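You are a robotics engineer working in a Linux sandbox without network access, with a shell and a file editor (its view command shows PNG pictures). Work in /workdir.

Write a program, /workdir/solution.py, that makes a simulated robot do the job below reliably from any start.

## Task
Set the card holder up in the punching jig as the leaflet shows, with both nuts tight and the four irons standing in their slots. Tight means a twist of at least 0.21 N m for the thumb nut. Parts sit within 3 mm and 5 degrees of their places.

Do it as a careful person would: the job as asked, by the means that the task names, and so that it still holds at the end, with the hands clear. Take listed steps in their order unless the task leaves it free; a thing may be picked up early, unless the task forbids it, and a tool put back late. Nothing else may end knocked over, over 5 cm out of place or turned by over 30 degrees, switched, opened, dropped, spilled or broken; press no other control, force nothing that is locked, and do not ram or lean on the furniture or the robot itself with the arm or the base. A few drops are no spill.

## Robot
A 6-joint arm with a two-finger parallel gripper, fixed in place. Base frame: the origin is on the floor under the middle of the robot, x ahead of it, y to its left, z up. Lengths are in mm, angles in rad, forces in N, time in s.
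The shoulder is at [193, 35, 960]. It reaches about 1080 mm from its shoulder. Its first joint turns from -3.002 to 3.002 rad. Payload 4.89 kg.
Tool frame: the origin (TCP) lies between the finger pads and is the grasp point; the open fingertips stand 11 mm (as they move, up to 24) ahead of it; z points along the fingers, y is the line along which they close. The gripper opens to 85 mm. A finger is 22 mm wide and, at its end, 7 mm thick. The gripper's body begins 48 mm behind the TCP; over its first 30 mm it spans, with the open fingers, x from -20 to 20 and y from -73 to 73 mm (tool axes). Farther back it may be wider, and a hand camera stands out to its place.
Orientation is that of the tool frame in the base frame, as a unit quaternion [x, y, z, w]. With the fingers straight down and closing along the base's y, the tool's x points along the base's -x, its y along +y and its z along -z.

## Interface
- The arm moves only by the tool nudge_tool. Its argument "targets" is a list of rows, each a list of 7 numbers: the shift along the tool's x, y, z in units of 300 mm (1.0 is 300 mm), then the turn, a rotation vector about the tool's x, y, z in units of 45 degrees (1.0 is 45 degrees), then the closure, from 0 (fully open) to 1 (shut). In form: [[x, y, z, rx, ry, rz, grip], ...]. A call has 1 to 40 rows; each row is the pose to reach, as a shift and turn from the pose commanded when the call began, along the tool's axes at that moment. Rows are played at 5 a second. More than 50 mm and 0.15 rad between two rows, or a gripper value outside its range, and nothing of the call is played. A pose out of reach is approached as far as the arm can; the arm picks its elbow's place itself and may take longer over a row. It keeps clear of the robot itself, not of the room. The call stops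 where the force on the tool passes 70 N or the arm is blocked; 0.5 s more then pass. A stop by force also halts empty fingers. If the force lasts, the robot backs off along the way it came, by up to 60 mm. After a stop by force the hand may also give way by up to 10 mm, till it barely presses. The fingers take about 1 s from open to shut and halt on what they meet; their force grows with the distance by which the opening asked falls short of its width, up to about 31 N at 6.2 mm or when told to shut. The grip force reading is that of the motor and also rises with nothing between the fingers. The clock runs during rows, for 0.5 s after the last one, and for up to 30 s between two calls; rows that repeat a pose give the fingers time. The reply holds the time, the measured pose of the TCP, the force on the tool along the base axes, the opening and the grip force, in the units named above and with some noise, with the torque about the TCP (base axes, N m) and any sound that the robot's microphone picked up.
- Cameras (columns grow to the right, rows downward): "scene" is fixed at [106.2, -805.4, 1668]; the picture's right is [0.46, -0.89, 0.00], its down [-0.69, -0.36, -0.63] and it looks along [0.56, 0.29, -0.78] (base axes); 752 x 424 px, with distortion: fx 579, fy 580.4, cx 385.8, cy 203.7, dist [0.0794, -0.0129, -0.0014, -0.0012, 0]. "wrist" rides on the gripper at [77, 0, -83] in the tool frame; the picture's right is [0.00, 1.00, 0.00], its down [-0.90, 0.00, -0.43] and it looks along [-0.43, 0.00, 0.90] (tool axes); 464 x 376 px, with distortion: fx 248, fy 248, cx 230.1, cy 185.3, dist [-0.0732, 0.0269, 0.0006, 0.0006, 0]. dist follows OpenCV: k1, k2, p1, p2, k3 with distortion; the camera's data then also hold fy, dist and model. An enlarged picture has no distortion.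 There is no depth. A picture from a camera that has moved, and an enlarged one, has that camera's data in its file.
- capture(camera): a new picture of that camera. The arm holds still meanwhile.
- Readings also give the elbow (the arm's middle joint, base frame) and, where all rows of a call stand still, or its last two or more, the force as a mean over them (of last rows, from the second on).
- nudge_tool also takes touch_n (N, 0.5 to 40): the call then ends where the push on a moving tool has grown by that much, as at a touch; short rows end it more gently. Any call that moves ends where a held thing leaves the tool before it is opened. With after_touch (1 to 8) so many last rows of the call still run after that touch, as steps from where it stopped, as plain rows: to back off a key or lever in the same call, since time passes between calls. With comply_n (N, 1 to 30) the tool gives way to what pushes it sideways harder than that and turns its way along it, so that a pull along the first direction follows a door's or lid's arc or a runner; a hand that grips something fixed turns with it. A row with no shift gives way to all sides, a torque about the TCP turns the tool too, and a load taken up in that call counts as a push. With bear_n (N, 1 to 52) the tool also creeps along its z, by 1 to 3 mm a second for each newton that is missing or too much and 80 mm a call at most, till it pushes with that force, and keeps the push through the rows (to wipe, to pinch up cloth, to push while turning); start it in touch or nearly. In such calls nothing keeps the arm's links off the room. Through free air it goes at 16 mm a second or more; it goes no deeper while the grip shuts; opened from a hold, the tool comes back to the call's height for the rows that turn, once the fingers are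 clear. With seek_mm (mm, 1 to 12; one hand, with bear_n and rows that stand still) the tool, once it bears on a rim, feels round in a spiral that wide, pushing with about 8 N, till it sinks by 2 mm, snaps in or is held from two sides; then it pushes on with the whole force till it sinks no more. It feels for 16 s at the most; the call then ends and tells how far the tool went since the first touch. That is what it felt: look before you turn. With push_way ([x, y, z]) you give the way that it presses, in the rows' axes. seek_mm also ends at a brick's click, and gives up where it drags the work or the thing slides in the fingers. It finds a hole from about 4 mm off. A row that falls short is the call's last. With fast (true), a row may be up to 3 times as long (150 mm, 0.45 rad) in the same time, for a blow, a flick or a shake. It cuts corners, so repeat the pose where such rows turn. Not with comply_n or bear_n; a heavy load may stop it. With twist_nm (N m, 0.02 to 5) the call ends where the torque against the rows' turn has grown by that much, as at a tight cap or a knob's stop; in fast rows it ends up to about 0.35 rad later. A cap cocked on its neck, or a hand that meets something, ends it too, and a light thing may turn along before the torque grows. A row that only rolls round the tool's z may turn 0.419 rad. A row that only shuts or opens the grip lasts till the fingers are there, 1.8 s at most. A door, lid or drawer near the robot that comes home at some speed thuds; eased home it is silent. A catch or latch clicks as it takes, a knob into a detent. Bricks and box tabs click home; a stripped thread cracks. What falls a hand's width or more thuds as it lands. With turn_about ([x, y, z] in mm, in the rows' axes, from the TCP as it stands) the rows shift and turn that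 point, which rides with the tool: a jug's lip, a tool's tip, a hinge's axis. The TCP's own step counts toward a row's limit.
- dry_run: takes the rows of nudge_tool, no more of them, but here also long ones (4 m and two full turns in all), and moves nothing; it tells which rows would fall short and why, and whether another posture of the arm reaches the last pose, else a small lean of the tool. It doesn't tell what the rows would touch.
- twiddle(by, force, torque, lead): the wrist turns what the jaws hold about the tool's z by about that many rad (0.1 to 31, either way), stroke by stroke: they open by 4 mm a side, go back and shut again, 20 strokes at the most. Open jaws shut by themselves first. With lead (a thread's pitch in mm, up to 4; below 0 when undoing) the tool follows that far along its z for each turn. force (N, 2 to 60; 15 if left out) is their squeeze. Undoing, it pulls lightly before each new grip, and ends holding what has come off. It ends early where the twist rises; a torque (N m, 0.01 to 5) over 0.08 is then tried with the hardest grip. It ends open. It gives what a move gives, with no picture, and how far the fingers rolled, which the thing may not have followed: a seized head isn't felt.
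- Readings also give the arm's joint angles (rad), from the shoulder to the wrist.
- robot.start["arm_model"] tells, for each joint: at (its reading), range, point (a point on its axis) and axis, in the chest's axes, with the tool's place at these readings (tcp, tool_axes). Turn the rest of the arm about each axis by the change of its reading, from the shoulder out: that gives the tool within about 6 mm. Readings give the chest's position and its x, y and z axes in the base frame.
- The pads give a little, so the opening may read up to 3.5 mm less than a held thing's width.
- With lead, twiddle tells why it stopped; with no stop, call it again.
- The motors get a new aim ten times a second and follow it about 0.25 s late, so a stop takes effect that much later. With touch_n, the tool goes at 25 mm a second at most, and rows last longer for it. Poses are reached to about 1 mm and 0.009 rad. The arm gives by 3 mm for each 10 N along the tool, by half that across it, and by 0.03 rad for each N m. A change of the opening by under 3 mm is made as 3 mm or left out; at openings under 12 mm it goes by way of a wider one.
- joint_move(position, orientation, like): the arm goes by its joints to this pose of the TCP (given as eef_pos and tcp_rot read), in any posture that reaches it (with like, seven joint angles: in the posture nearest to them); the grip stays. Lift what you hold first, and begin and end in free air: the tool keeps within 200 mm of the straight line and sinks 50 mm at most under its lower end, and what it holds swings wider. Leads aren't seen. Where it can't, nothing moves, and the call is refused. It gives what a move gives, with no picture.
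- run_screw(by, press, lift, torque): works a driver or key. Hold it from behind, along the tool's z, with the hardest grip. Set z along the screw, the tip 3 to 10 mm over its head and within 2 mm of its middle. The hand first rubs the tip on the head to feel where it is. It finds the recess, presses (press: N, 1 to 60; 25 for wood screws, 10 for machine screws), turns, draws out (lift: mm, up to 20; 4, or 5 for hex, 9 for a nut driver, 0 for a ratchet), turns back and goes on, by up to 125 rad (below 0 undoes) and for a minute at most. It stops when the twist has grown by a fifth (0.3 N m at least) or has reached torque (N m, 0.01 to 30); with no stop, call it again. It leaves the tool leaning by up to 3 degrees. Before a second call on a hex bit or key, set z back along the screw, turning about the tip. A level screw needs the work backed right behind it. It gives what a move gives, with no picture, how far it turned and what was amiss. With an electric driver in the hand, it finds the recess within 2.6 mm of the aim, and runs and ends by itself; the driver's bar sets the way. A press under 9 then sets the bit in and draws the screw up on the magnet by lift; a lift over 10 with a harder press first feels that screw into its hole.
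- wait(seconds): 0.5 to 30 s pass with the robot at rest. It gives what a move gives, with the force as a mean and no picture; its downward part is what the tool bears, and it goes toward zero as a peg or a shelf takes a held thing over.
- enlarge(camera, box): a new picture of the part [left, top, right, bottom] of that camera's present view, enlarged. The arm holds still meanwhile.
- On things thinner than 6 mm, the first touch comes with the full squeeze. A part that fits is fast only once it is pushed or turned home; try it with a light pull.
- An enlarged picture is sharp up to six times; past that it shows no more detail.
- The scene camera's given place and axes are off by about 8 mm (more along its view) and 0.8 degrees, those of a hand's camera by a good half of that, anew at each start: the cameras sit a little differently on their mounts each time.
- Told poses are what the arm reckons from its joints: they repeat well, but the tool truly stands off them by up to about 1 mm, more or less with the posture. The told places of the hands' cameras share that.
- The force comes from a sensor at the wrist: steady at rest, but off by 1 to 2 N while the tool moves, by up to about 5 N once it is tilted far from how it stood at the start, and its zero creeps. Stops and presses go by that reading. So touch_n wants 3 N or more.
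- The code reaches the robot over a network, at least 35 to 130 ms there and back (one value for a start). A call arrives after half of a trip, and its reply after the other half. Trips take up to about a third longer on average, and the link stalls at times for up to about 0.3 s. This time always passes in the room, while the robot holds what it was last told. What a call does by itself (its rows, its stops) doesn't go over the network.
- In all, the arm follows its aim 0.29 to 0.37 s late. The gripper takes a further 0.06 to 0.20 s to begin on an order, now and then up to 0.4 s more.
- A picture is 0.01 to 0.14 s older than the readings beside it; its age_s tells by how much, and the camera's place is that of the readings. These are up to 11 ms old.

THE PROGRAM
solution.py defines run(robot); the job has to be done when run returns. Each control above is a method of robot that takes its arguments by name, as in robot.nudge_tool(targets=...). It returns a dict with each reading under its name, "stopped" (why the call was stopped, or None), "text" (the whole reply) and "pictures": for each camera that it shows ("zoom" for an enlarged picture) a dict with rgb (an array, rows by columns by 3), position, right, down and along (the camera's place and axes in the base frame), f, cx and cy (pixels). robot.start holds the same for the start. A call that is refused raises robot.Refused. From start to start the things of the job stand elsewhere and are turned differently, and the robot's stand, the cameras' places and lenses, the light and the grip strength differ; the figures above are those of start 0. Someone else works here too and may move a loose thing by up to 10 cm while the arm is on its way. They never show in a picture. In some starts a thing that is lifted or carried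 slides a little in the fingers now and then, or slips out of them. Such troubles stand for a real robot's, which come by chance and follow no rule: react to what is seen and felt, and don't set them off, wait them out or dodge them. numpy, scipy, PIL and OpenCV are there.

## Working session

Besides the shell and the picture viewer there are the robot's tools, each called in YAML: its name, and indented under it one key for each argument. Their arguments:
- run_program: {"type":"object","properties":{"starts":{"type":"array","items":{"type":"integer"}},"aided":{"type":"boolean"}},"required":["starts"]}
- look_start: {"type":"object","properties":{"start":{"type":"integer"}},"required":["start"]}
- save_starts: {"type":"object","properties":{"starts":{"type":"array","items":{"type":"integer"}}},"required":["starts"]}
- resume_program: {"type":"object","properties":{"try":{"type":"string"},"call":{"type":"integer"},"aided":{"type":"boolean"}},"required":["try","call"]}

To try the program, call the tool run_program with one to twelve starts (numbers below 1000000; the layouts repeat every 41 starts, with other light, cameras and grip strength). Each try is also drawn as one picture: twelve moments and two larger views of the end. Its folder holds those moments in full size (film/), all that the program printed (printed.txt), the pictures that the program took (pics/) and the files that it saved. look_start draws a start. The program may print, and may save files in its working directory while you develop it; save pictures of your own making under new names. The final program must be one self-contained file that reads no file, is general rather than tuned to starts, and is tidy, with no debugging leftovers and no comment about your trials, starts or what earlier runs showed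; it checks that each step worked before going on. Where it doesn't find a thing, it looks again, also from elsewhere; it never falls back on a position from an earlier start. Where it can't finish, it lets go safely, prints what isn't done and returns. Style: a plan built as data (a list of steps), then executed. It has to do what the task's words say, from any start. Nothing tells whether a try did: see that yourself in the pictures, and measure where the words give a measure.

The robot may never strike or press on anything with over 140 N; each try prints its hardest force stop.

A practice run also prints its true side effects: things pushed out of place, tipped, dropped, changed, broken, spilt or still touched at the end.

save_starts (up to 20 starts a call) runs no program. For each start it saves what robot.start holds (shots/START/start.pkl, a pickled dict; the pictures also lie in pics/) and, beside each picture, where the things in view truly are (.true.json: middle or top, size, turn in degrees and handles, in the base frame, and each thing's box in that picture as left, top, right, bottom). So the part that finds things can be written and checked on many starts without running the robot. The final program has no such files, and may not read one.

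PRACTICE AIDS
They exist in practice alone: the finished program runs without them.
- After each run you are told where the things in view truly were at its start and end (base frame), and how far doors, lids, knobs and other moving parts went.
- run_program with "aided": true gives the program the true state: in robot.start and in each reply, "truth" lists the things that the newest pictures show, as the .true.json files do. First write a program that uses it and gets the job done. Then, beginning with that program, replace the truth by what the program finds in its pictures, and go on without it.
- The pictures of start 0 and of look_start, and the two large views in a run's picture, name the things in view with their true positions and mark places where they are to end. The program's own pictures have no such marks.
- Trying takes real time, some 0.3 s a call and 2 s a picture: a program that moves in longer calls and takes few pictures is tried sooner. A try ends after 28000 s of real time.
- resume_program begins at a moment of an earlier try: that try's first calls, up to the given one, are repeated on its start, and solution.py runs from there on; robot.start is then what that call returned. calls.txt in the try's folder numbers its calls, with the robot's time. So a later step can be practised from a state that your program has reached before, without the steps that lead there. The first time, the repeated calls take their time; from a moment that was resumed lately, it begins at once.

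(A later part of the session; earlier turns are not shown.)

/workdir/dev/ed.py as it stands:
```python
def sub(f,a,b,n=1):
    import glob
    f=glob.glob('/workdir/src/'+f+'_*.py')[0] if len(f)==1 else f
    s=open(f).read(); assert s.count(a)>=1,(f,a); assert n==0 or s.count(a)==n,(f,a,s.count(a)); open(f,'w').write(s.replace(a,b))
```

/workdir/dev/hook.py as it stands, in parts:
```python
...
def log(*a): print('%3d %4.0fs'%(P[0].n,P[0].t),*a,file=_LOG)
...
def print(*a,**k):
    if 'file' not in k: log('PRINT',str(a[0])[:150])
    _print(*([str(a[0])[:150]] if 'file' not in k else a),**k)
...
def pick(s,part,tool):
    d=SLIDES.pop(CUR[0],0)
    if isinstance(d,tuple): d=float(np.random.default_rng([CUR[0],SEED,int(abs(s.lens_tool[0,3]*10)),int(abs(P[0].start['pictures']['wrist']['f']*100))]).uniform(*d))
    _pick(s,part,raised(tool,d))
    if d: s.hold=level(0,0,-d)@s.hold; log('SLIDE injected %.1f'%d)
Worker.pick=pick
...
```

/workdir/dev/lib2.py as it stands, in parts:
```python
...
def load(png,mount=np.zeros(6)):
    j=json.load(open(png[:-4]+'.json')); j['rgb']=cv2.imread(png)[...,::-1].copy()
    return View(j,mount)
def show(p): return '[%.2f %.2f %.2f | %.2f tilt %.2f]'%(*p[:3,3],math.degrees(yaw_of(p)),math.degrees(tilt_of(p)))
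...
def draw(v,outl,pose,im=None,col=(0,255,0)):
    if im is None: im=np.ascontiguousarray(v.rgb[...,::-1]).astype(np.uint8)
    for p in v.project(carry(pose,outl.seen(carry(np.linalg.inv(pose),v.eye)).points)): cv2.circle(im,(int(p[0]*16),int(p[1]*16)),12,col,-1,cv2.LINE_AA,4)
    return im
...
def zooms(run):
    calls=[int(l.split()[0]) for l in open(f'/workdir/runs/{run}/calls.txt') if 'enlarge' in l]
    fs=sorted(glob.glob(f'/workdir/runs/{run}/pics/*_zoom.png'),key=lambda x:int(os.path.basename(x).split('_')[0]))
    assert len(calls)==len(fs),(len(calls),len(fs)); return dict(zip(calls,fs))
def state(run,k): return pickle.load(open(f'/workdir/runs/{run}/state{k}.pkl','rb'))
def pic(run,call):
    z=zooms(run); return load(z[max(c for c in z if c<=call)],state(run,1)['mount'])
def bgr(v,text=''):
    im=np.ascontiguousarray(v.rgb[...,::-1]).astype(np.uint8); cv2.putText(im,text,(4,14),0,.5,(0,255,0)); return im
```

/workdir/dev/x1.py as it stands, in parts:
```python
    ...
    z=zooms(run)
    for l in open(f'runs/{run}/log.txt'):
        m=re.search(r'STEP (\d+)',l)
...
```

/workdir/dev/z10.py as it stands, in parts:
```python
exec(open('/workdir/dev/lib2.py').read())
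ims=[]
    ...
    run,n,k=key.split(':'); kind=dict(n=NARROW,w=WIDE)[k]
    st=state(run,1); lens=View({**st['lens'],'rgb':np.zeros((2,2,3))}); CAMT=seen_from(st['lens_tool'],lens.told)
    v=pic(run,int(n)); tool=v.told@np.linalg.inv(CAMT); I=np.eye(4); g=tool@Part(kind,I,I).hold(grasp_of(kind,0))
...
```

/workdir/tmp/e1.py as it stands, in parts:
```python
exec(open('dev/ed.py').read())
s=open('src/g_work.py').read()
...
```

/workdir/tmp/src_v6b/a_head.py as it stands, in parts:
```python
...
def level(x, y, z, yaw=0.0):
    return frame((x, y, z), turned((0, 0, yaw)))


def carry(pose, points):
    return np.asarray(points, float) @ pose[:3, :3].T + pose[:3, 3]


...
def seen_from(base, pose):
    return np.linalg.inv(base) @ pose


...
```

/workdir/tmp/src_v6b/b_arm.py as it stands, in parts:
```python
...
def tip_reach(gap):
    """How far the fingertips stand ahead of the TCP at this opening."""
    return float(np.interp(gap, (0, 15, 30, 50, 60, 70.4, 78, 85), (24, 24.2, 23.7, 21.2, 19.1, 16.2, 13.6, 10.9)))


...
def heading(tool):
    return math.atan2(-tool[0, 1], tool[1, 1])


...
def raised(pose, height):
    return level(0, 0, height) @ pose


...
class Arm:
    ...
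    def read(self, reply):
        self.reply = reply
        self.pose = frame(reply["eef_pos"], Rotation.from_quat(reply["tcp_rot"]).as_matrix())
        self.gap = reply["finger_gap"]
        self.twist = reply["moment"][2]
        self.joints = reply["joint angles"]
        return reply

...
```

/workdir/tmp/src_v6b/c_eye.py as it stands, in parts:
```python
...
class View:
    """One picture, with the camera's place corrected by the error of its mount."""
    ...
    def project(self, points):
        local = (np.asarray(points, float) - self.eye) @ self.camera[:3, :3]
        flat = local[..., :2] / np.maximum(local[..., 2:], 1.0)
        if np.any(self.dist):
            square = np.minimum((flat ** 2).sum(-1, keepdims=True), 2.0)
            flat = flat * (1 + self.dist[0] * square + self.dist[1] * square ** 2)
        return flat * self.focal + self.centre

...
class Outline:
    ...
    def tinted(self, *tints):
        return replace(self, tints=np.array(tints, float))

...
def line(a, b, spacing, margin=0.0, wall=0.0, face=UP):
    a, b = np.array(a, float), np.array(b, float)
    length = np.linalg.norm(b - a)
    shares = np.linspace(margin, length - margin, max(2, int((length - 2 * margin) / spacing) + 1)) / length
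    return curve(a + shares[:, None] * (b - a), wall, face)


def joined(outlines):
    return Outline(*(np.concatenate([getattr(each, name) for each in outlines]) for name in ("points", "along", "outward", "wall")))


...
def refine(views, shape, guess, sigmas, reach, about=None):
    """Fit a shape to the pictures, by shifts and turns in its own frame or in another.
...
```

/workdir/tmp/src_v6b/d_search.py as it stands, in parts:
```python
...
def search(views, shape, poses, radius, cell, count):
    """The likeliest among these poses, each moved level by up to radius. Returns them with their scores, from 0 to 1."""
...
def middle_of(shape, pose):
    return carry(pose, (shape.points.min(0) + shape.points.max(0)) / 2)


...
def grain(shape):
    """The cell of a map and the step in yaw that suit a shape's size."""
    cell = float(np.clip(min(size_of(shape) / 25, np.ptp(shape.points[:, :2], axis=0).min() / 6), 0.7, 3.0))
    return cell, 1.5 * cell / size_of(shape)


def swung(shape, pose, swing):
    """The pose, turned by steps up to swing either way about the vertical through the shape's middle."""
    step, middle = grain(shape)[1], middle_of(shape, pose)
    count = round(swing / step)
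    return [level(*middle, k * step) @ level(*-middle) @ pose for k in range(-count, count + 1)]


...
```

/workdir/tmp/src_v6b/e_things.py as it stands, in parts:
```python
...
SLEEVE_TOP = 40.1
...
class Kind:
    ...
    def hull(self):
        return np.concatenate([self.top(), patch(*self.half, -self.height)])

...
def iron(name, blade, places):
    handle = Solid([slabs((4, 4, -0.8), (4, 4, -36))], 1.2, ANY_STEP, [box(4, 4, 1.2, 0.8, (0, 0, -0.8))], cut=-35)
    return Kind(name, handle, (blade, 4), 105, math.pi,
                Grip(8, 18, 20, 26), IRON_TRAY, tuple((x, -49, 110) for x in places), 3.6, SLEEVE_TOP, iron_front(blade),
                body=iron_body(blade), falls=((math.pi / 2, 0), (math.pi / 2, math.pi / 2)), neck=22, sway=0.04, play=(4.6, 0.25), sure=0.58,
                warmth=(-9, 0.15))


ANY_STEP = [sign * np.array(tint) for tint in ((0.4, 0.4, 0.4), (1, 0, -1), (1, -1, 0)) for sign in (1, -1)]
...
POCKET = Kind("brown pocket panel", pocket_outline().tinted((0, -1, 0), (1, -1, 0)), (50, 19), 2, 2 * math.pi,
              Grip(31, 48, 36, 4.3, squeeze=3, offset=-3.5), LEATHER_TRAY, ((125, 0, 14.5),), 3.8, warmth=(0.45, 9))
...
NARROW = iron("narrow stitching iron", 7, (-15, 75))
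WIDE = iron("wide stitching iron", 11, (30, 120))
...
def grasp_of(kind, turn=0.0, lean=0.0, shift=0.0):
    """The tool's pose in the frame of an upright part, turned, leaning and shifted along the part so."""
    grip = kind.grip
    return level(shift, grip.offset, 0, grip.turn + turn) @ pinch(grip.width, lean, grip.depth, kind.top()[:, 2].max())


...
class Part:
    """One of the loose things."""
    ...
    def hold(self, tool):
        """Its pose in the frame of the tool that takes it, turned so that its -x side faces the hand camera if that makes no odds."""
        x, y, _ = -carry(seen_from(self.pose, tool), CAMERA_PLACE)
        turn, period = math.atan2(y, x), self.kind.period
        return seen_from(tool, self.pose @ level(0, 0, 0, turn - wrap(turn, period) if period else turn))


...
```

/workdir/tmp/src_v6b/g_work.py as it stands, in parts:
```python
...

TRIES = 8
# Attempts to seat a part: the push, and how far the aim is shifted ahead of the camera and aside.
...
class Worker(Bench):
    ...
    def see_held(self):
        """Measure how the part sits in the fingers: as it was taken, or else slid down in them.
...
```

View /workdir/tmp/z1.png

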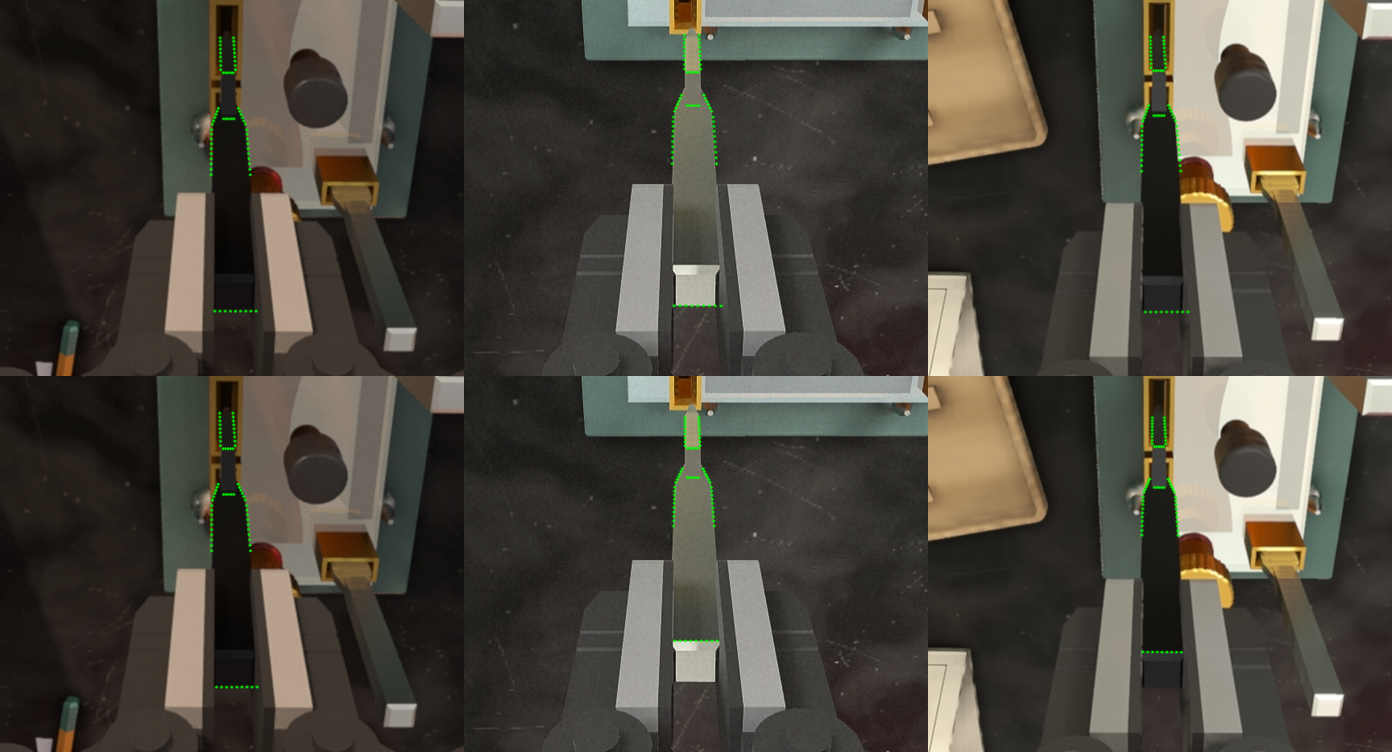

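```bash
cd /workdir; cat > dev/z11.py <<'E'
exec(open('/workdir/dev/lib2.py').read())
import collections
cv2.setNumThreads(1)
far=sys.argv[1]=='1'
def front(blade):
    edges = [((-4, -3.2, 0), (-4, 3.2, 0), 0.8), ((-4, -1.2, -60), (-4, 1.2, -60), 0.6), ((-blade, -1.2, -70.3), (-blade, 1.2, -70.3), 0.6)]
    if far: edges.append(((3.2,-3.2,0),(3.2,3.2,0),0.8))
    for side in (-1, 1):
        edges += [((-4, 4 * side, -37), (-4, 4 * side, -55), 2), ((-4, 3.8 * side, -57.5), (-4, 2.4 * side, -65), 1.5),
                  ((-blade, 1.8 * side, -72), (-blade, 1.8 * side, -92), 2.5)]
    return joined([line(a, b, spacing, face=(-1, 0, 0)) for a, b, spacing in edges]).tinted(*ANY_STEP)
K={'narrow':replace(NARROW,front=front(7)),'wide':replace(WIDE,front=front(11))}
class A: pass
class Fake(Worker):
    def __init__(s): pass
    def look(s,*a): return s.v
    def grips(s,k): return True
bad=0; tot=0; E=[]
for d in sorted(glob.glob('runs/051_*')):
    run=d[5:]; z=zooms(run); st=state(run,1); lens=View({**st['lens'],'rgb':np.zeros((2,2,3))}); CAMT=seen_from(st['lens_tool'],lens.told)
    kind=None; inj=None
    for l in open(d+'/log.txt'):
        if ' STEP ' in l: kind=next((k for n,k in K.items() if n in l),None); inj=None
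        if 'SLIDE inj' in l: inj=float(l.split()[-1]); cnt=0
        if 'PRINT' in l: inj=None
        if ' held ' in l and 'steady' in l and kind and inj is not None:
            cnt+=1
            if cnt>2: continue
            n=int(l.split()[0]); w=Fake(); w.v=load(z[n],st['mount']); tool=w.v.told@np.linalg.inv(CAMT); I=np.eye(4)
            true=raised(tool@Part(kind,I,I).hold(grasp_of(kind,0)),-inj)
            w.arm=A(); w.arm.pose=tool; w.arm.gap=8; w.held=Part(kind,None,None)
            for s in (0,4,7,9,11,16):
                w.hold=seen_from(tool,raised(true,s))
                try: w.see_held(); tr=''
                except Trouble: tr='TROUBLE'
                e=carry(tool@w.hold,(0,0,-105))-carry(true,(0,0,-105)); tot+=1; E.append((s,abs(e[2])))
                if abs(e[2])>3.5 or np.linalg.norm(e[:2])>3.5 or tr: bad+=1; print(run,n,s,np.round(e,1),tr,flush=True)
print('far',far,bad,tot)
E
(timeout 575 python3 dev/z11.py 0 > tmp/z8a.txt &  timeout 575 python3 dev/z11.py 1 > tmp/z8b.txt; wait); cat tmp/z8a.txt; echo; cat tmp/z8b.txt
```

```text
051_start170 520 4 [0.7 5.6 4.3] 
051_start170 520 7 [0.7 6.  7.1] 
051_start170 520 9 [0.7 5.8 5.9] 
051_start170 520 11 [0.7 5.9 6. ] 
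051_start170 520 16 [0.7 5.8 6. ] 
051_start175 530 7 [-5.6 -1.4  7.2] 
051_start175 530 9 [-5.4 -1.7  6.1] 
051_start175 530 11 [-5.4 -1.7  5.9] 
051_start175 563 7 [-5.9 -1.5  7.2] 
051_start179 609 4 [-0.4  8.1  4.3] 
051_start179 609 7 [0.2 5.2 7.1] 
051_start179 609 9 [-0.  -4.1 -5.9] 
051_start179 609 11 [0.2 5.3 7.1] 
051_start179 609 16 [0.3 5.2 6.8] 
051_start179 636 4 [-0.1 -4.5 -5.7] 
051_start179 636 7 [-0.1 -4.5 -5.7] 
051_start179 636 9 [0.3 5.1 9.1] 
051_start179 636 11 [-0.1 -4.5 -5.7] 
051_start179 636 16 [-0.1 -4.5 -5.7] 
051_start183 535 4 [-1.2  1.   4. ] 
051_start183 539 4 [-1.2  0.9  4. ] 
051_start186 519 4 [1.1 0.4 4. ] 
051_start186 547 4 [0.6 6.6 4.4] 
051_start186 547 7 [0.4 4.2 7.1] 
051_start186 547 9 [-0.4 -0.1  9. ] 
051_start186 547 11 [0.6 7.1 7.4] 
051_start186 547 16 [-0.4 -0.3  8.4] 
051_start186 576 9 [1.1 5.2 9.1] 
051_start186 576 11 [ 1.1  5.4 11.2] 
051_start186 576 16 [1.4 5.1 9.4] 
051_start190 596 4 [-0.9  0.3 -4.2] 
051_start190 596 7 [-0.9  0.3 -4.2] 
051_start190 596 9 [-0.9  0.3 -4.2] 
051_start190 596 11 [-0.9  0.3 -4.2] 
051_start190 596 16 [-0.9  0.3 -4.2] 
051_start190 600 0 [-0.5  0.5 -3.7] 
051_start190 600 4 [-4.2 -4.3  4.2] 
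051_start190 600 7 [-4.5 -4.6  7.1] 
051_start190 600 9 [-4.5 -4.6  7.1] 
051_start190 600 11 [-4.5 -4.6  6.9] 
051_start190 600 16 [-4.5 -4.6  7.1] 
051_start192 519 7 [-5.4  0.8  7.2] 
051_start192 519 9 [-5.3  0.9  5.9] 
051_start192 519 11 [-5.3  0.9  6.1] 
051_start192 519 16 [-5.3  0.9  6. ] 
far False 45 372

051_start166 578 4 [0.8 0.5 3.9] 
051_start166 578 7 [0.7 1.1 6.8] 
051_start166 578 9 [0.7 1.4 8.6] 
051_start166 582 4 [0.8 0.4 4. ] 
051_start166 582 7 [-0.   6.3  7.3] 
051_start166 582 9 [0.1 5.6 9.1] 
051_start166 582 11 [ 0.   5.8 11.1] 
051_start166 582 16 [-0.1  6.6  9.3] 
051_start166 607 4 [0.4 0.  4.1] 
051_start166 607 7 [0.3 0.5 6.7] 
051_start166 607 9 [0.2 0.9 8.6] 
051_start166 611 4 [ 0.4 -0.   4.1] 
051_start166 611 7 [0.3 0.5 6.8] 
051_start166 611 9 [-0.3  4.8  9.1] 
051_start166 611 11 [-0.3  4.8  8.5] 
051_start166 611 16 [-0.3  4.8  8.4] 
051_start166 631 4 [-0.7  0.6  3.9] 
051_start166 635 7 [-5.2 -0.1  7.2] 
051_start166 635 9 [-5.4 -0.2  9.1] 
051_start170 466 4 [0.5 0.5 4.1] 
051_start170 466 7 [-0.2  0.5  6.8] 
051_start170 470 4 [0.3 0.4 4. ] 
051_start170 470 9 [-6.   1.3  9.9] 
051_start170 470 16 [-6.   1.3 10. ] 
051_start170 491 7 [-6.4  1.2  7.2] 
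051_start170 491 9 [-6.6  1.2  9.1] 
051_start170 491 11 [-7.7  1.4  6.9] 
051_start170 491 16 [-7.7  1.4  6.8] 
051_start170 495 4 [-1.5  0.4  3.9] 
051_start170 520 4 [-0.   1.3  3.8] 
051_start170 520 7 [0.7 6.  7.1] 
051_start170 520 9 [0.7 5.8 5.9] 
051_start170 520 11 [0.7 5.8 5.7] 
051_start170 520 16 [0.7 5.8 6. ] 
051_start170 540 4 [-0.1  1.9  3.8] 
051_start170 544 4 [-0.8  2.1  3.9] 
051_start170 544 7 [-0.1  6.9  7.1] 
051_start170 544 9 [-0.1  6.6  5.5] 
051_start170 544 11 [-0.1  6.6  5.4] 
051_start170 544 16 [-0.1  6.7  5.6] 
051_start175 463 9 [-0.6  6.2  9.2] 
051_start175 467 7 [0.7 1.6 6.8] 
051_start175 467 9 [-0.6  6.1  9.2] 
051_start175 467 11 [-0.6  6.   9.1] 
051_start175 467 16 [-0.6  6.   9. ] 
051_start175 499 4 [0.1 1.  3.8] 
051_start175 559 9 [-7.5 -1.8  9.2] 
051_start175 563 4 [-1.4 -0.1  3.8] 
051_start175 563 7 [-5.9 -1.5  7.2] 
051_start175 563 9 [-5.8 -1.5  5.4] 
051_start175 563 11 [-5.8 -1.5  5.2] 
051_start175 563 16 [-5.8 -1.5  5.4] 
051_start179 475 4 [-1.2  1.7  4. ] 
051_start179 475 7 [-5.8  1.7  7.2] 
051_start179 479 4 [-1.1  1.6  3.9] 
051_start179 479 7 [-5.8  1.6  7.2] 
051_start179 479 9 [-6.2  1.6  9.1] 
051_start179 479 11 [-7.3  1.6  7.9] 
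051_start179 479 16 [ 0.   1.5 16. ] 
051_start179 500 4 [-0.3  0.8  4.1] 
051_start179 500 7 [-5.2  0.7  8.1] 
051_start179 500 9 [-5.4  0.6  9.1] 
051_start179 500 11 [-5.2  0.7  8.1] 
051_start179 500 16 [-5.2  0.7  8. ] 
051_start179 504 4 [-0.2  0.6  4.1] 
051_start179 504 16 [-5.   0.5  7.7] 
051_start179 609 0 [-0.2 -6.2 -9.3] 
051_start179 609 4 [-0.2 -6.2 -9.3] 
051_start179 609 7 [-0.2 -6.2 -9.3] 
051_start179 609 9 [-0.2 -6.1 -9.2] 
051_start179 609 11 [-0.2 -6.2 -9.3] 
051_start179 609 16 [-0.2 -6.2 -9.3] 
051_start179 632 4 [ 0.5 -0.   4. ] 
051_start179 636 4 [0.3 0.1 3.9] 
051_start179 636 7 [0.4 4.9 7.1] 
051_start179 636 9 [0.4 5.1 9.1] 
051_start179 636 11 [-0.2  4.9  7.8] 
051_start179 636 16 [-0.2  4.9  8. ] 
051_start183 504 4 [-0.4  0.6  4. ] 
051_start183 504 9 [-5.2  2.3  9.1] 
051_start183 508 7 [-6.7  2.7  7.2] 
051_start183 508 9 [-5.5  2.4  9.1] 
051_start183 508 11 [-6.7  2.7  7.2] 
051_start183 508 16 [-6.6  2.7  7.1] 
051_start183 535 4 [-0.2  0.6  4. ] 
051_start183 539 4 [-0.2  0.6  4. ] 
051_start183 539 7 [-0.8  0.8  6.7] 
051_start183 539 9 [-5.1  2.3  9.1] 
051_start183 561 4 [-2.  -0.8  4. ] 
051_start183 561 7 [-2.1 -1.3  6.8] 
051_start183 561 9 [-2.2 -1.7  8.7] 
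051_start183 565 9 [-3.5 -5.6  9.2] 
051_start183 565 11 [-3.5 -5.5  7.8] 
051_start183 565 16 [-3.5 -5.5  8. ] 
051_start186 491 4 [0.  0.3 4. ] 
051_start186 491 7 [-0.6  0.4  6.7] 
051_start186 495 4 [0.1 0.3 4. ] 
051_start186 495 7 [-4.7  0.9  7.2] 
051_start186 495 9 [-5.1  0.9  9.1] 
051_start186 495 11 [-5.5  1.  11.1] 
051_start186 495 16 [-5.2  1.   9.5] 
051_start186 515 4 [1.1 0.4 4. ] 
051_start186 515 7 [-0.5  0.6  7. ] 
051_start186 515 11 [-4.5  1.2 11.1] 
051_start186 515 16 [-7.6  1.5 16.2] 
051_start186 519 4 [1.1 0.4 4. ] 
051_start186 519 7 [0.3 0.4 7. ] 
051_start186 519 9 [-0.1  0.5  8.7] 
051_start186 519 11 [-4.6  1.1 11.1] 
051_start186 519 16 [-4.6  1.1 11.1] 
051_start186 547 7 [0.4 4.2 7.1] 
051_start186 547 9 [-0.4 -0.1  9. ] 
051_start186 547 11 [0.5 5.5 7.2] 
051_start186 547 16 [-0.4 -0.3  8.4] 
051_start186 576 16 [1.4 5.1 9.4] 
051_start190 513 4 [0.6 0.2 4. ] 
051_start190 517 4 [0.6 0.2 4. ] 
051_start190 517 9 [-3.7  3.1  9.1] 
051_start190 517 11 [-4.1  3.2 11. ] 
051_start190 517 16 [-3.6  3.   8.5] 
051_start190 546 4 [0.3 0.4 4. ] 
051_start190 546 9 [-3.8  3.5  9.1] 
051_start190 569 4 [-1.  -0.2  4. ] 
051_start190 569 7 [-3.9 -4.   7.2] 
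051_start190 569 9 [-4.  -4.2  9.1] 
051_start190 569 11 [-3.9 -4.1  7.4] 
051_start190 569 16 [-3.9 -4.1  7.6] 
051_start190 573 7 [-3.4 -4.3  7.2] 
051_start190 573 9 [-3.5 -4.5  9.1] 
051_start190 573 11 [-3.4 -4.3  7.2] 
051_start190 573 16 [-3.4 -4.4  7.5] 
051_start190 596 4 [-1.8 -0.9  3.8] 
051_start190 596 7 [-2.1 -1.3  6.6] 
051_start192 466 4 [ 1.  -0.7  4. ] 
051_start192 470 4 [ 0.9 -0.6  4. ] 
051_start192 494 4 [ 0.7 -0.9  4. ] 
051_start192 498 9 [1.3 4.1 9.1] 
051_start192 550 4 [-0.1  0.2  4. ] 
051_start192 550 7 [-4.7  1.1  7.1] 
051_start192 550 9 [-4.7  1.1  6.8] 
051_start192 550 11 [-4.7  1.1  6.9] 
051_start192 550 16 [-4.7  1.1  6.8] 
051_start192 554 7 [-4.5  1.   7.1] 
051_start192 554 11 [-4.5  0.9  6.7] 
051_start192 554 16 [-4.5  0.9  6.6] 
far True 145 372
```

```bash
cd /workdir; cat > dev/z12.py <<'E'
exec(open('/workdir/dev/lib2.py').read())
ims=[]
for key in sys.argv[1:]:
    run,n,k,inj=key.split(':'); kind=dict(n=NARROW,w=WIDE)[k]; blade=kind.half[0]
    st=state(run,1); lens=View({**st['lens'],'rgb':np.zeros((2,2,3))}); CAMT=seen_from(st['lens_tool'],lens.told)
    v=pic(run,int(n)); tool=v.told@np.linalg.inv(CAMT); I=np.eye(4); g=raised(tool@Part(kind,I,I).hold(grasp_of(kind,0)),-float(inj))
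    about=level(*carry(tool,(0,0,tip_reach(8)-13)),heading(tool))
    p,sh=refine([v],kind.front,g,(2,1,.15,.01,.03,0),3,about); print(key,show(seen_from(g,p)),sh)
    Z=3; im=cv2.resize(bgr(v),None,fx=Z,fy=Z,interpolation=cv2.INTER_CUBIC); im=np.clip(255*(im/255.)**.6,0,255).astype(np.uint8)
    for (x,z),col in (((-4,0),(0,255,0)),((-4,-.8),(0,0,255)),((-3.2,0),(255,0,0)),((3.2,0),(255,255,0)),((4,-.8),(255,0,255)),((-4,-60),(0,255,0)),((-blade,-70.3),(0,255,0))):
        for y in (-5,5):
            a,b=(v.project(carry(p,[(x,y,z),(x,y*1.4,z)]))+.5)*Z-.5; cv2.line(im,tuple(np.rint(a).astype(int)),tuple(np.rint(b).astype(int)),col,1)
    c=int(v.project(carry(p,[(0,0,-20)]))[0,0]*Z); ims.append(cv2.resize(im[:,c-170:c+170],(340,1130)))
cv2.imwrite('tmp/z1.png',np.hstack(ims))
E
python3 dev/z12.py 051_start179:500:n:10.7 051_start166:607:n:5.7 051_start170:491:n:12.2 051_start170:516:w:3.9 051_start192:550:w:8.1
```

```text
051_start179:500:n:10.7 [-0.38 -0.20 0.01 | -0.00 tilt 0.77] 0.766701579124905
051_start166:607:n:5.7 [1.11 0.40 0.03 | -0.00 tilt 0.14] 0.9999999526702366
051_start170:491:n:12.2 [-1.74 -0.92 0.01 | -0.01 tilt 0.92] 0.9999999535284659
051_start170:516:w:3.9 [-1.77 -0.82 -0.02 | 0.00 tilt 0.59] 0.9302916825025014
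051_start192:550:w:8.1 [-0.22 -0.23 -0.01 | -0.00 tilt 0.53] 0.8957332710027543
```

View /workdir/tmp/z1.png

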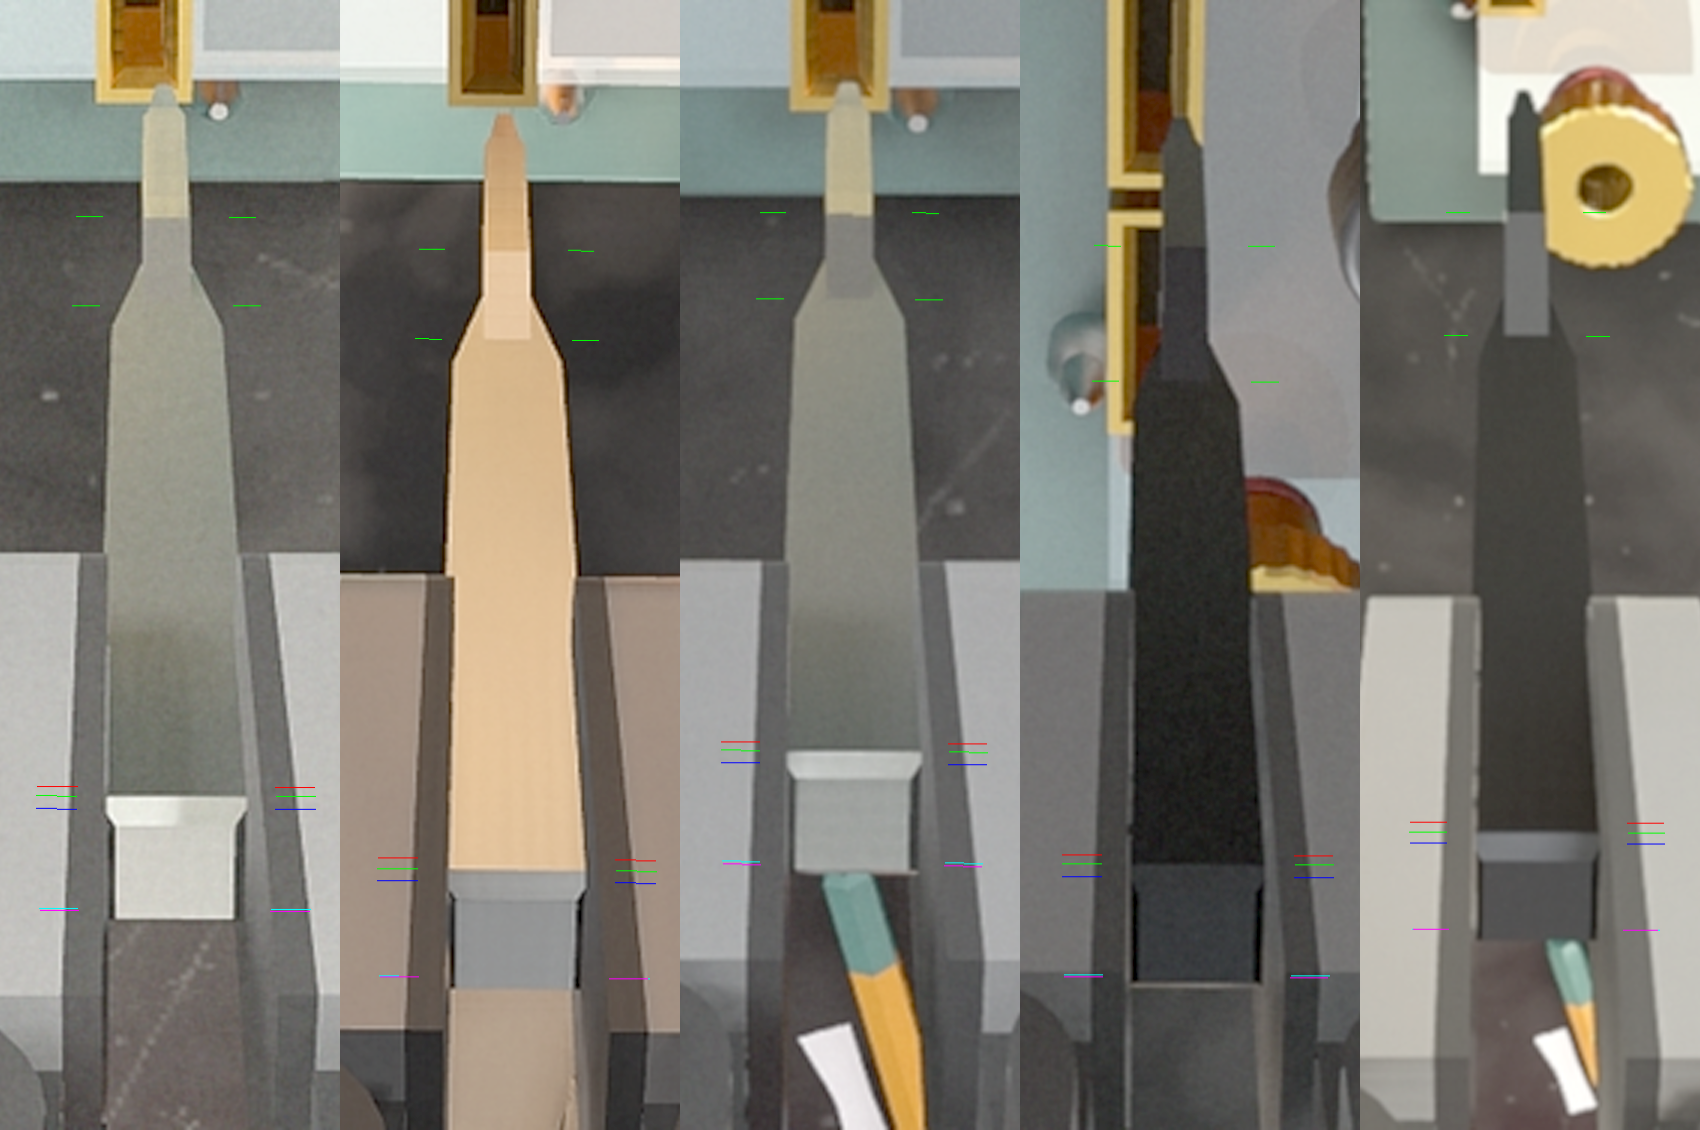

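```bash
cd /workdir; python3 - <<'E'
s=open('dev/z11.py').read()
s=s.replace("far=sys.argv[1]=='1'","far=int(sys.argv[1])")
s=s.replace("[((-4, -3.2, 0), (-4, 3.2, 0), 0.8), ","[((-4, -3.2, -1), (-4, 3.2, -1), 0.8 if far<2 else 1.2), ")
s=s.replace("edges.append(((3.2,-3.2,0),(3.2,3.2,0),0.8))","edges.append(((4,-2.8,-1),(4,2.8,-1),0.8 if far<2 else 1.2))")
s=s.replace("print('far',far,bad,tot)","print('far',far,bad,tot,'median |z|',np.median([e for s,e in E]))")
s=s.replace("print(run,n,s,np.round(e,1),tr,flush=True)","print(run[-3:],n,s,np.round(e,1),tr,end='; ',flush=True)")
open('dev/z11.py','w').write(s)
E
(timeout 575 python3 dev/z11.py 0 > tmp/z8a.txt &  timeout 575 python3 dev/z11.py 1 > tmp/z8b.txt; wait); cat tmp/z8a.txt; echo; cat tmp/z8b.txt
```

```text
166 578 4 [0.6 2.1 4. ] ; 166 582 4 [0.6 1.9 4. ] ; 170 520 4 [0.8 6.2 4.4] ; 170 520 7 [0.8 6.5 7.2] ; 170 520 9 [0.8 6.8 9.1] ; 170 520 11 [0.8 6.5 6.7] ; 170 520 16 [0.8 6.5 6.9] ; 175 530 7 [-6.1 -1.7  7.2] ; 175 530 11 [-6.1 -1.5  6.6] ; 175 530 16 [-6.2 -1.2  6.5] ; 175 563 7 [-6.5 -1.7  7.2] ; 175 563 9 [-6.5 -1.7  6.3] ; 179 500 11 [-6.2  0.6 11.1] ; 179 609 4 [0.  1.  3.9] ; 179 609 7 [-0.1  5.9  7.8] ; 179 609 9 [-0.   6.   9.1] ; 179 609 11 [-0.1  5.9  7.8] ; 179 609 16 [-0.1  5.9  8.1] ; 183 535 4 [-1.7  1.1  4. ] ; 186 515 4 [0.7 0.5 4. ] ; 186 519 4 [0.7 0.4 4. ] ; 186 547 9 [-0.3  0.5  9. ] ; 186 547 16 [-0.3  0.5  9.1] ; 186 572 11 [ 0.9  6.2 11.1] ; 186 576 11 [ 1.2  5.8 11.1] ; 186 576 16 [ 1.4  5.7 10.4] ; 190 600 7 [-4.8 -5.   7.1] ; 190 600 9 [-5.  -5.2  9.1] ; 190 600 11 [-4.9 -5.1  8. ] ; 190 600 16 [-4.8 -5.   7.5] ; 192 519 7 [-6.1  0.9  7.2] ; 192 519 9 [-6.2  0.8  9.1] ; 192 519 11 [-6.1  0.9  7.1] ; 192 519 16 [-6.1  0.9  7. ] ; far 0 34 372 median |z| 0.8916269617575381

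170 520 7 [0.8 6.5 7.2] ; 170 520 9 [0.8 6.8 9.1] ; 170 520 11 [0.8 6.5 6.7] ; 170 520 16 [0.8 6.5 6.6] ; 175 563 7 [-6.5 -1.7  7.2] ; 179 609 4 [0.1 1.  3.9] ; 179 609 7 [-0.1  5.9  7.8] ; 179 609 9 [-0.1  6.   9.2] ; 179 609 11 [-0.1  5.9  7.8] ; 179 609 16 [-0.1  5.9  8.1] ; 186 515 4 [0.7 0.5 4. ] ; 186 519 4 [0.7 0.4 3.9] ; 186 576 11 [ 1.2  5.8 11.1] ; 186 576 16 [ 1.4  5.7 10.4] ; far 1 14 372 median |z| 0.7625517885752515
```

```bash
cd /workdir; python3 - <<'E'
exec(open('dev/ed.py').read())
sub('e','''    edges = [((-4, -3.2, 0), (-4, 3.2, 0), 0.8), ((-4, -1.2, -60), (-4, 1.2, -60), 0.6), ((-blade, -1.2, -70.3), (-blade, 1.2, -70.3), 0.6)]
''','''    edges = [((x, -half, z), (x, half, z), spacing)
             for x, half, z, spacing in ((4, 2.8, -1, 0.8), (-4, 3.2, -1, 0.8), (-4, 1.2, -60, 0.6), (-blade, 1.2, -70.3, 0.6))]
''')
sub('e',"for x in places), 3.6, SLEEVE_TOP","for x in places), 12.0, SLEEVE_TOP")
sub('g',"TRIES = 8","TRIES = 12")
E
cat > dev/z13.py <<'E'
exec(open('/workdir/dev/lib2.py').read())
run=sys.argv[1]
ims=[cv2.resize(bgr(pic(run,int(c)),c),(464,376)) for c in sys.argv[2:]]
while len(ims)%4: ims.append(ims[0]*0)
cv2.imwrite('tmp/z1.png',np.vstack([np.hstack(ims[i:i+4]) for i in range(0,len(ims),4)]))
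E
python3 dev/z13.py 051_start166 123 126 129 138 151 154 169 205
```

```text
(no output)
```

View /workdir/tmp/z1.png

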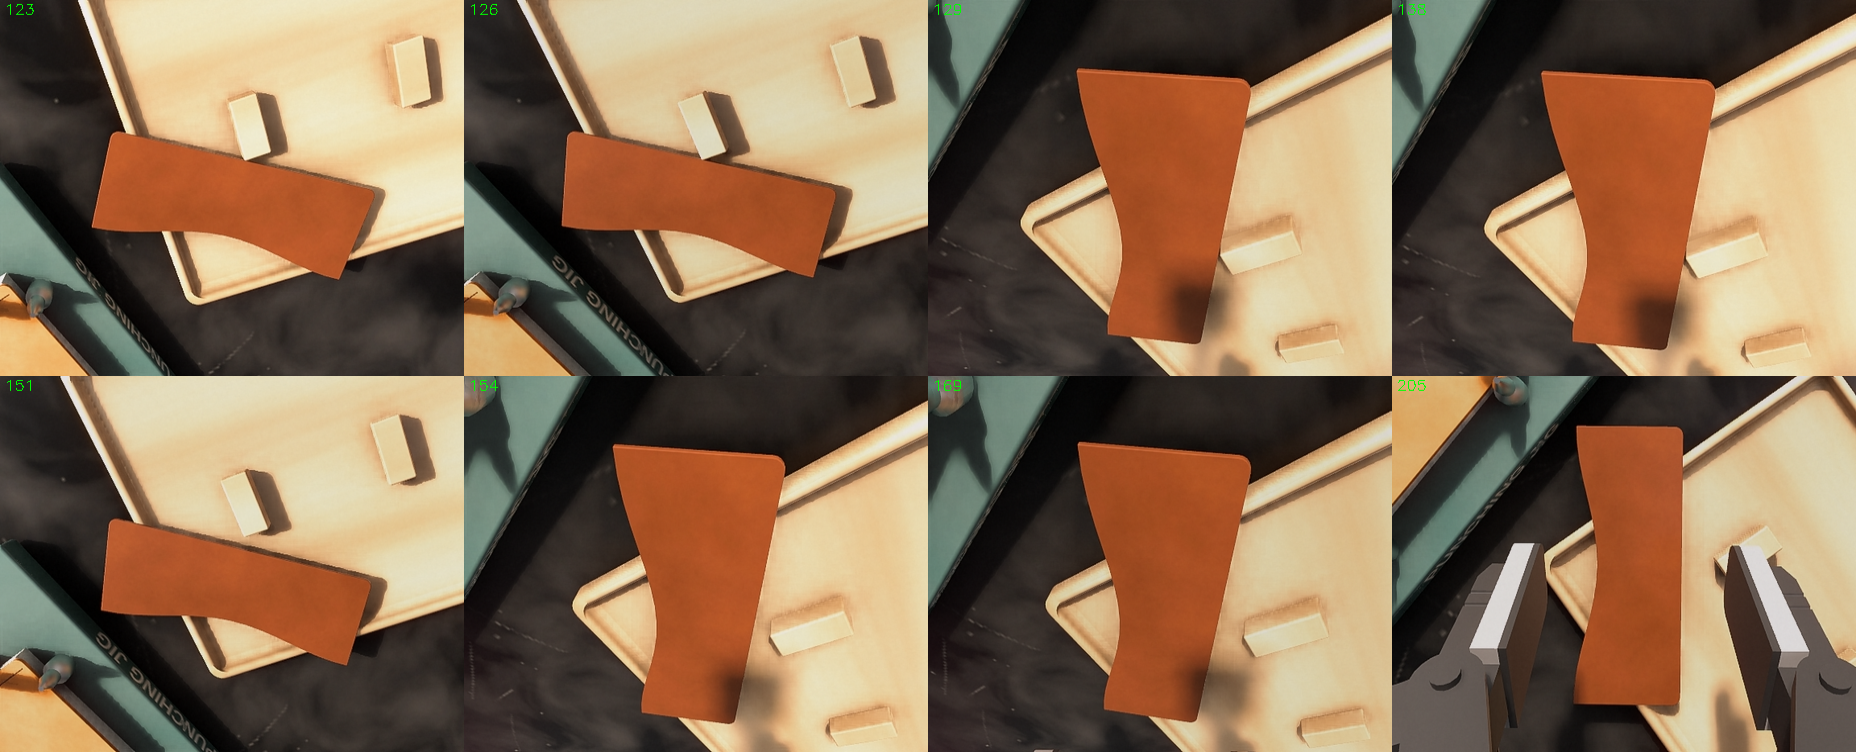

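```bash
cd /workdir; cat > dev/z14.py <<'E'
exec(open('/workdir/dev/lib2.py').read())
run='051_start166'; st=state(run,4); table=st['table']; kind=POCKET; shape=kind.outline; cell=grain(shape)[0]
ims=[]
for cs,lead in (((123,126),level(595.8,-130.8,759.9,math.radians(-130.6))),((148,151),level(593.4,-131.2,762.5,math.radians(-130.6))),((178,181),level(598.3,-137.4,762.3,math.radians(-132.6)))):
    views=[pic(run,c) for c in cs]
    def hinge(pose): return level(*middle_of(shape, pose), math.atan2(pose[1, 2], pose[0, 2]))
    floor = carry(lead, kind.hull())[:, 2].min() - table
    poses=swung(shape,lead,.15)
    leads = [search(views, shape, [raised(pose, rise - floor) for pose in poses], 20, cell, 1)[0] for rise in range(-3, 45, 3)]
    F=[]
    for pose,sc in sorted(leads, key=lambda lead: -lead[1])[:3]:
        for tilt in (.15,.005):
          for reach in (2.5,5):
            p,s=refine(views, shape, pose, (4,4,4,tilt,tilt,.06), reach * cell, hinge(pose)); print(cs,'%.2f'%sc,tilt,reach,show(p),'%.2f'%s); F.append((s,p,tilt))
    for t in (.15,.005):
        p=max((f for f in F if f[2]==t),key=lambda f:f[0])[1]; ims.append(cv2.resize(draw(views[0],shape,p),(928,752))[150:650,100:850])
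cv2.imwrite('tmp/z1.png',np.vstack([np.hstack(ims[i:i+2]) for i in (0,2)]))
E
python3 dev/z14.py
```

```text
(123, 126) 0.93 0.15 2.5 [593.49 -130.75 763.63 | -130.03 tilt 7.90] 0.66
(123, 126) 0.93 0.15 5 [593.50 -130.75 763.63 | -130.03 tilt 7.88] 0.66
(123, 126) 0.93 0.005 2.5 [594.04 -128.79 766.93 | -130.31 tilt 0.58] 0.44
(123, 126) 0.93 0.005 5 [594.04 -128.79 766.93 | -130.31 tilt 0.58] 0.44
(123, 126) 0.93 0.15 2.5 [593.50 -130.75 763.62 | -130.03 tilt 7.90] 0.66
(123, 126) 0.93 0.15 5 [593.50 -130.75 763.61 | -130.03 tilt 7.88] 0.66
(123, 126) 0.93 0.005 2.5 [592.66 -130.26 767.28 | -130.31 tilt 0.55] 0.57
(123, 126) 0.93 0.005 5 [592.66 -130.26 767.28 | -130.31 tilt 0.55] 0.57
(123, 126) 0.93 0.15 2.5 [593.50 -130.75 763.60 | -130.03 tilt 7.89] 0.66
(123, 126) 0.93 0.15 5 [593.50 -130.75 763.60 | -130.03 tilt 7.87] 0.66
(123, 126) 0.93 0.005 2.5 [592.68 -130.26 767.25 | -130.31 tilt 0.56] 0.60
(123, 126) 0.93 0.005 5 [592.67 -130.27 767.25 | -130.31 tilt 0.55] 0.60
(148, 151) 0.94 0.15 2.5 [596.41 -134.47 763.82 | -131.86 tilt 8.68] 0.60
(148, 151) 0.94 0.15 5 [596.41 -134.47 763.82 | -131.87 tilt 8.70] 0.60
(148, 151) 0.94 0.005 2.5 [595.46 -133.61 768.62 | -131.80 tilt 0.15] 0.33
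(148, 151) 0.94 0.005 5 [595.46 -133.61 768.62 | -131.80 tilt 0.15] 0.33
(148, 151) 0.94 0.15 2.5 [596.47 -134.51 763.56 | -132.00 tilt 8.86] 0.60
(148, 151) 0.94 0.15 5 [596.47 -134.50 763.56 | -132.00 tilt 8.85] 0.60
(148, 151) 0.94 0.005 2.5 [595.47 -133.61 768.59 | -131.79 tilt 0.16] 0.33
(148, 151) 0.94 0.005 5 [595.47 -133.61 768.59 | -131.80 tilt 0.16] 0.33
(148, 151) 0.94 0.15 2.5 [596.42 -134.47 763.78 | -131.88 tilt 8.67] 0.60
(148, 151) 0.94 0.15 5 [596.42 -134.47 763.78 | -131.88 tilt 8.68] 0.60
(148, 151) 0.94 0.005 2.5 [595.47 -133.61 768.61 | -131.80 tilt 0.15] 0.33
(148, 151) 0.94 0.005 5 [595.47 -133.61 768.61 | -131.80 tilt 0.15] 0.33
(178, 181) 0.94 0.15 2.5 [600.46 -137.61 763.60 | -132.86 tilt 8.01] 0.60
(178, 181) 0.94 0.15 5 [600.46 -137.61 763.60 | -132.86 tilt 8.01] 0.60
(178, 181) 0.94 0.005 2.5 [601.60 -138.65 762.34 | -132.69 tilt 0.66] 0.96
(178, 181) 0.94 0.005 5 [601.60 -138.65 762.34 | -132.69 tilt 0.66] 0.96
(178, 181) 0.94 0.15 2.5 [600.46 -137.61 763.59 | -132.86 tilt 8.02] 0.60
(178, 181) 0.94 0.15 5 [600.46 -137.61 763.60 | -132.86 tilt 8.05] 0.61
(178, 181) 0.94 0.005 2.5 [601.60 -138.66 762.33 | -132.69 tilt 0.66] 0.96
(178, 181) 0.94 0.005 5 [601.60 -138.65 762.34 | -132.69 tilt 0.66] 0.96
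(178, 181) 0.94 0.15 2.5 [600.47 -137.61 763.61 | -132.85 tilt 7.94] 0.60
(178, 181) 0.94 0.15 5 [600.46 -137.61 763.62 | -132.86 tilt 7.98] 0.60
(178, 181) 0.94 0.005 2.5 [599.74 -137.08 767.26 | -132.65 tilt 0.22] 0.27
(178, 181) 0.94 0.005 5 [601.59 -138.65 762.35 | -132.70 tilt 0.65] 0.94
```

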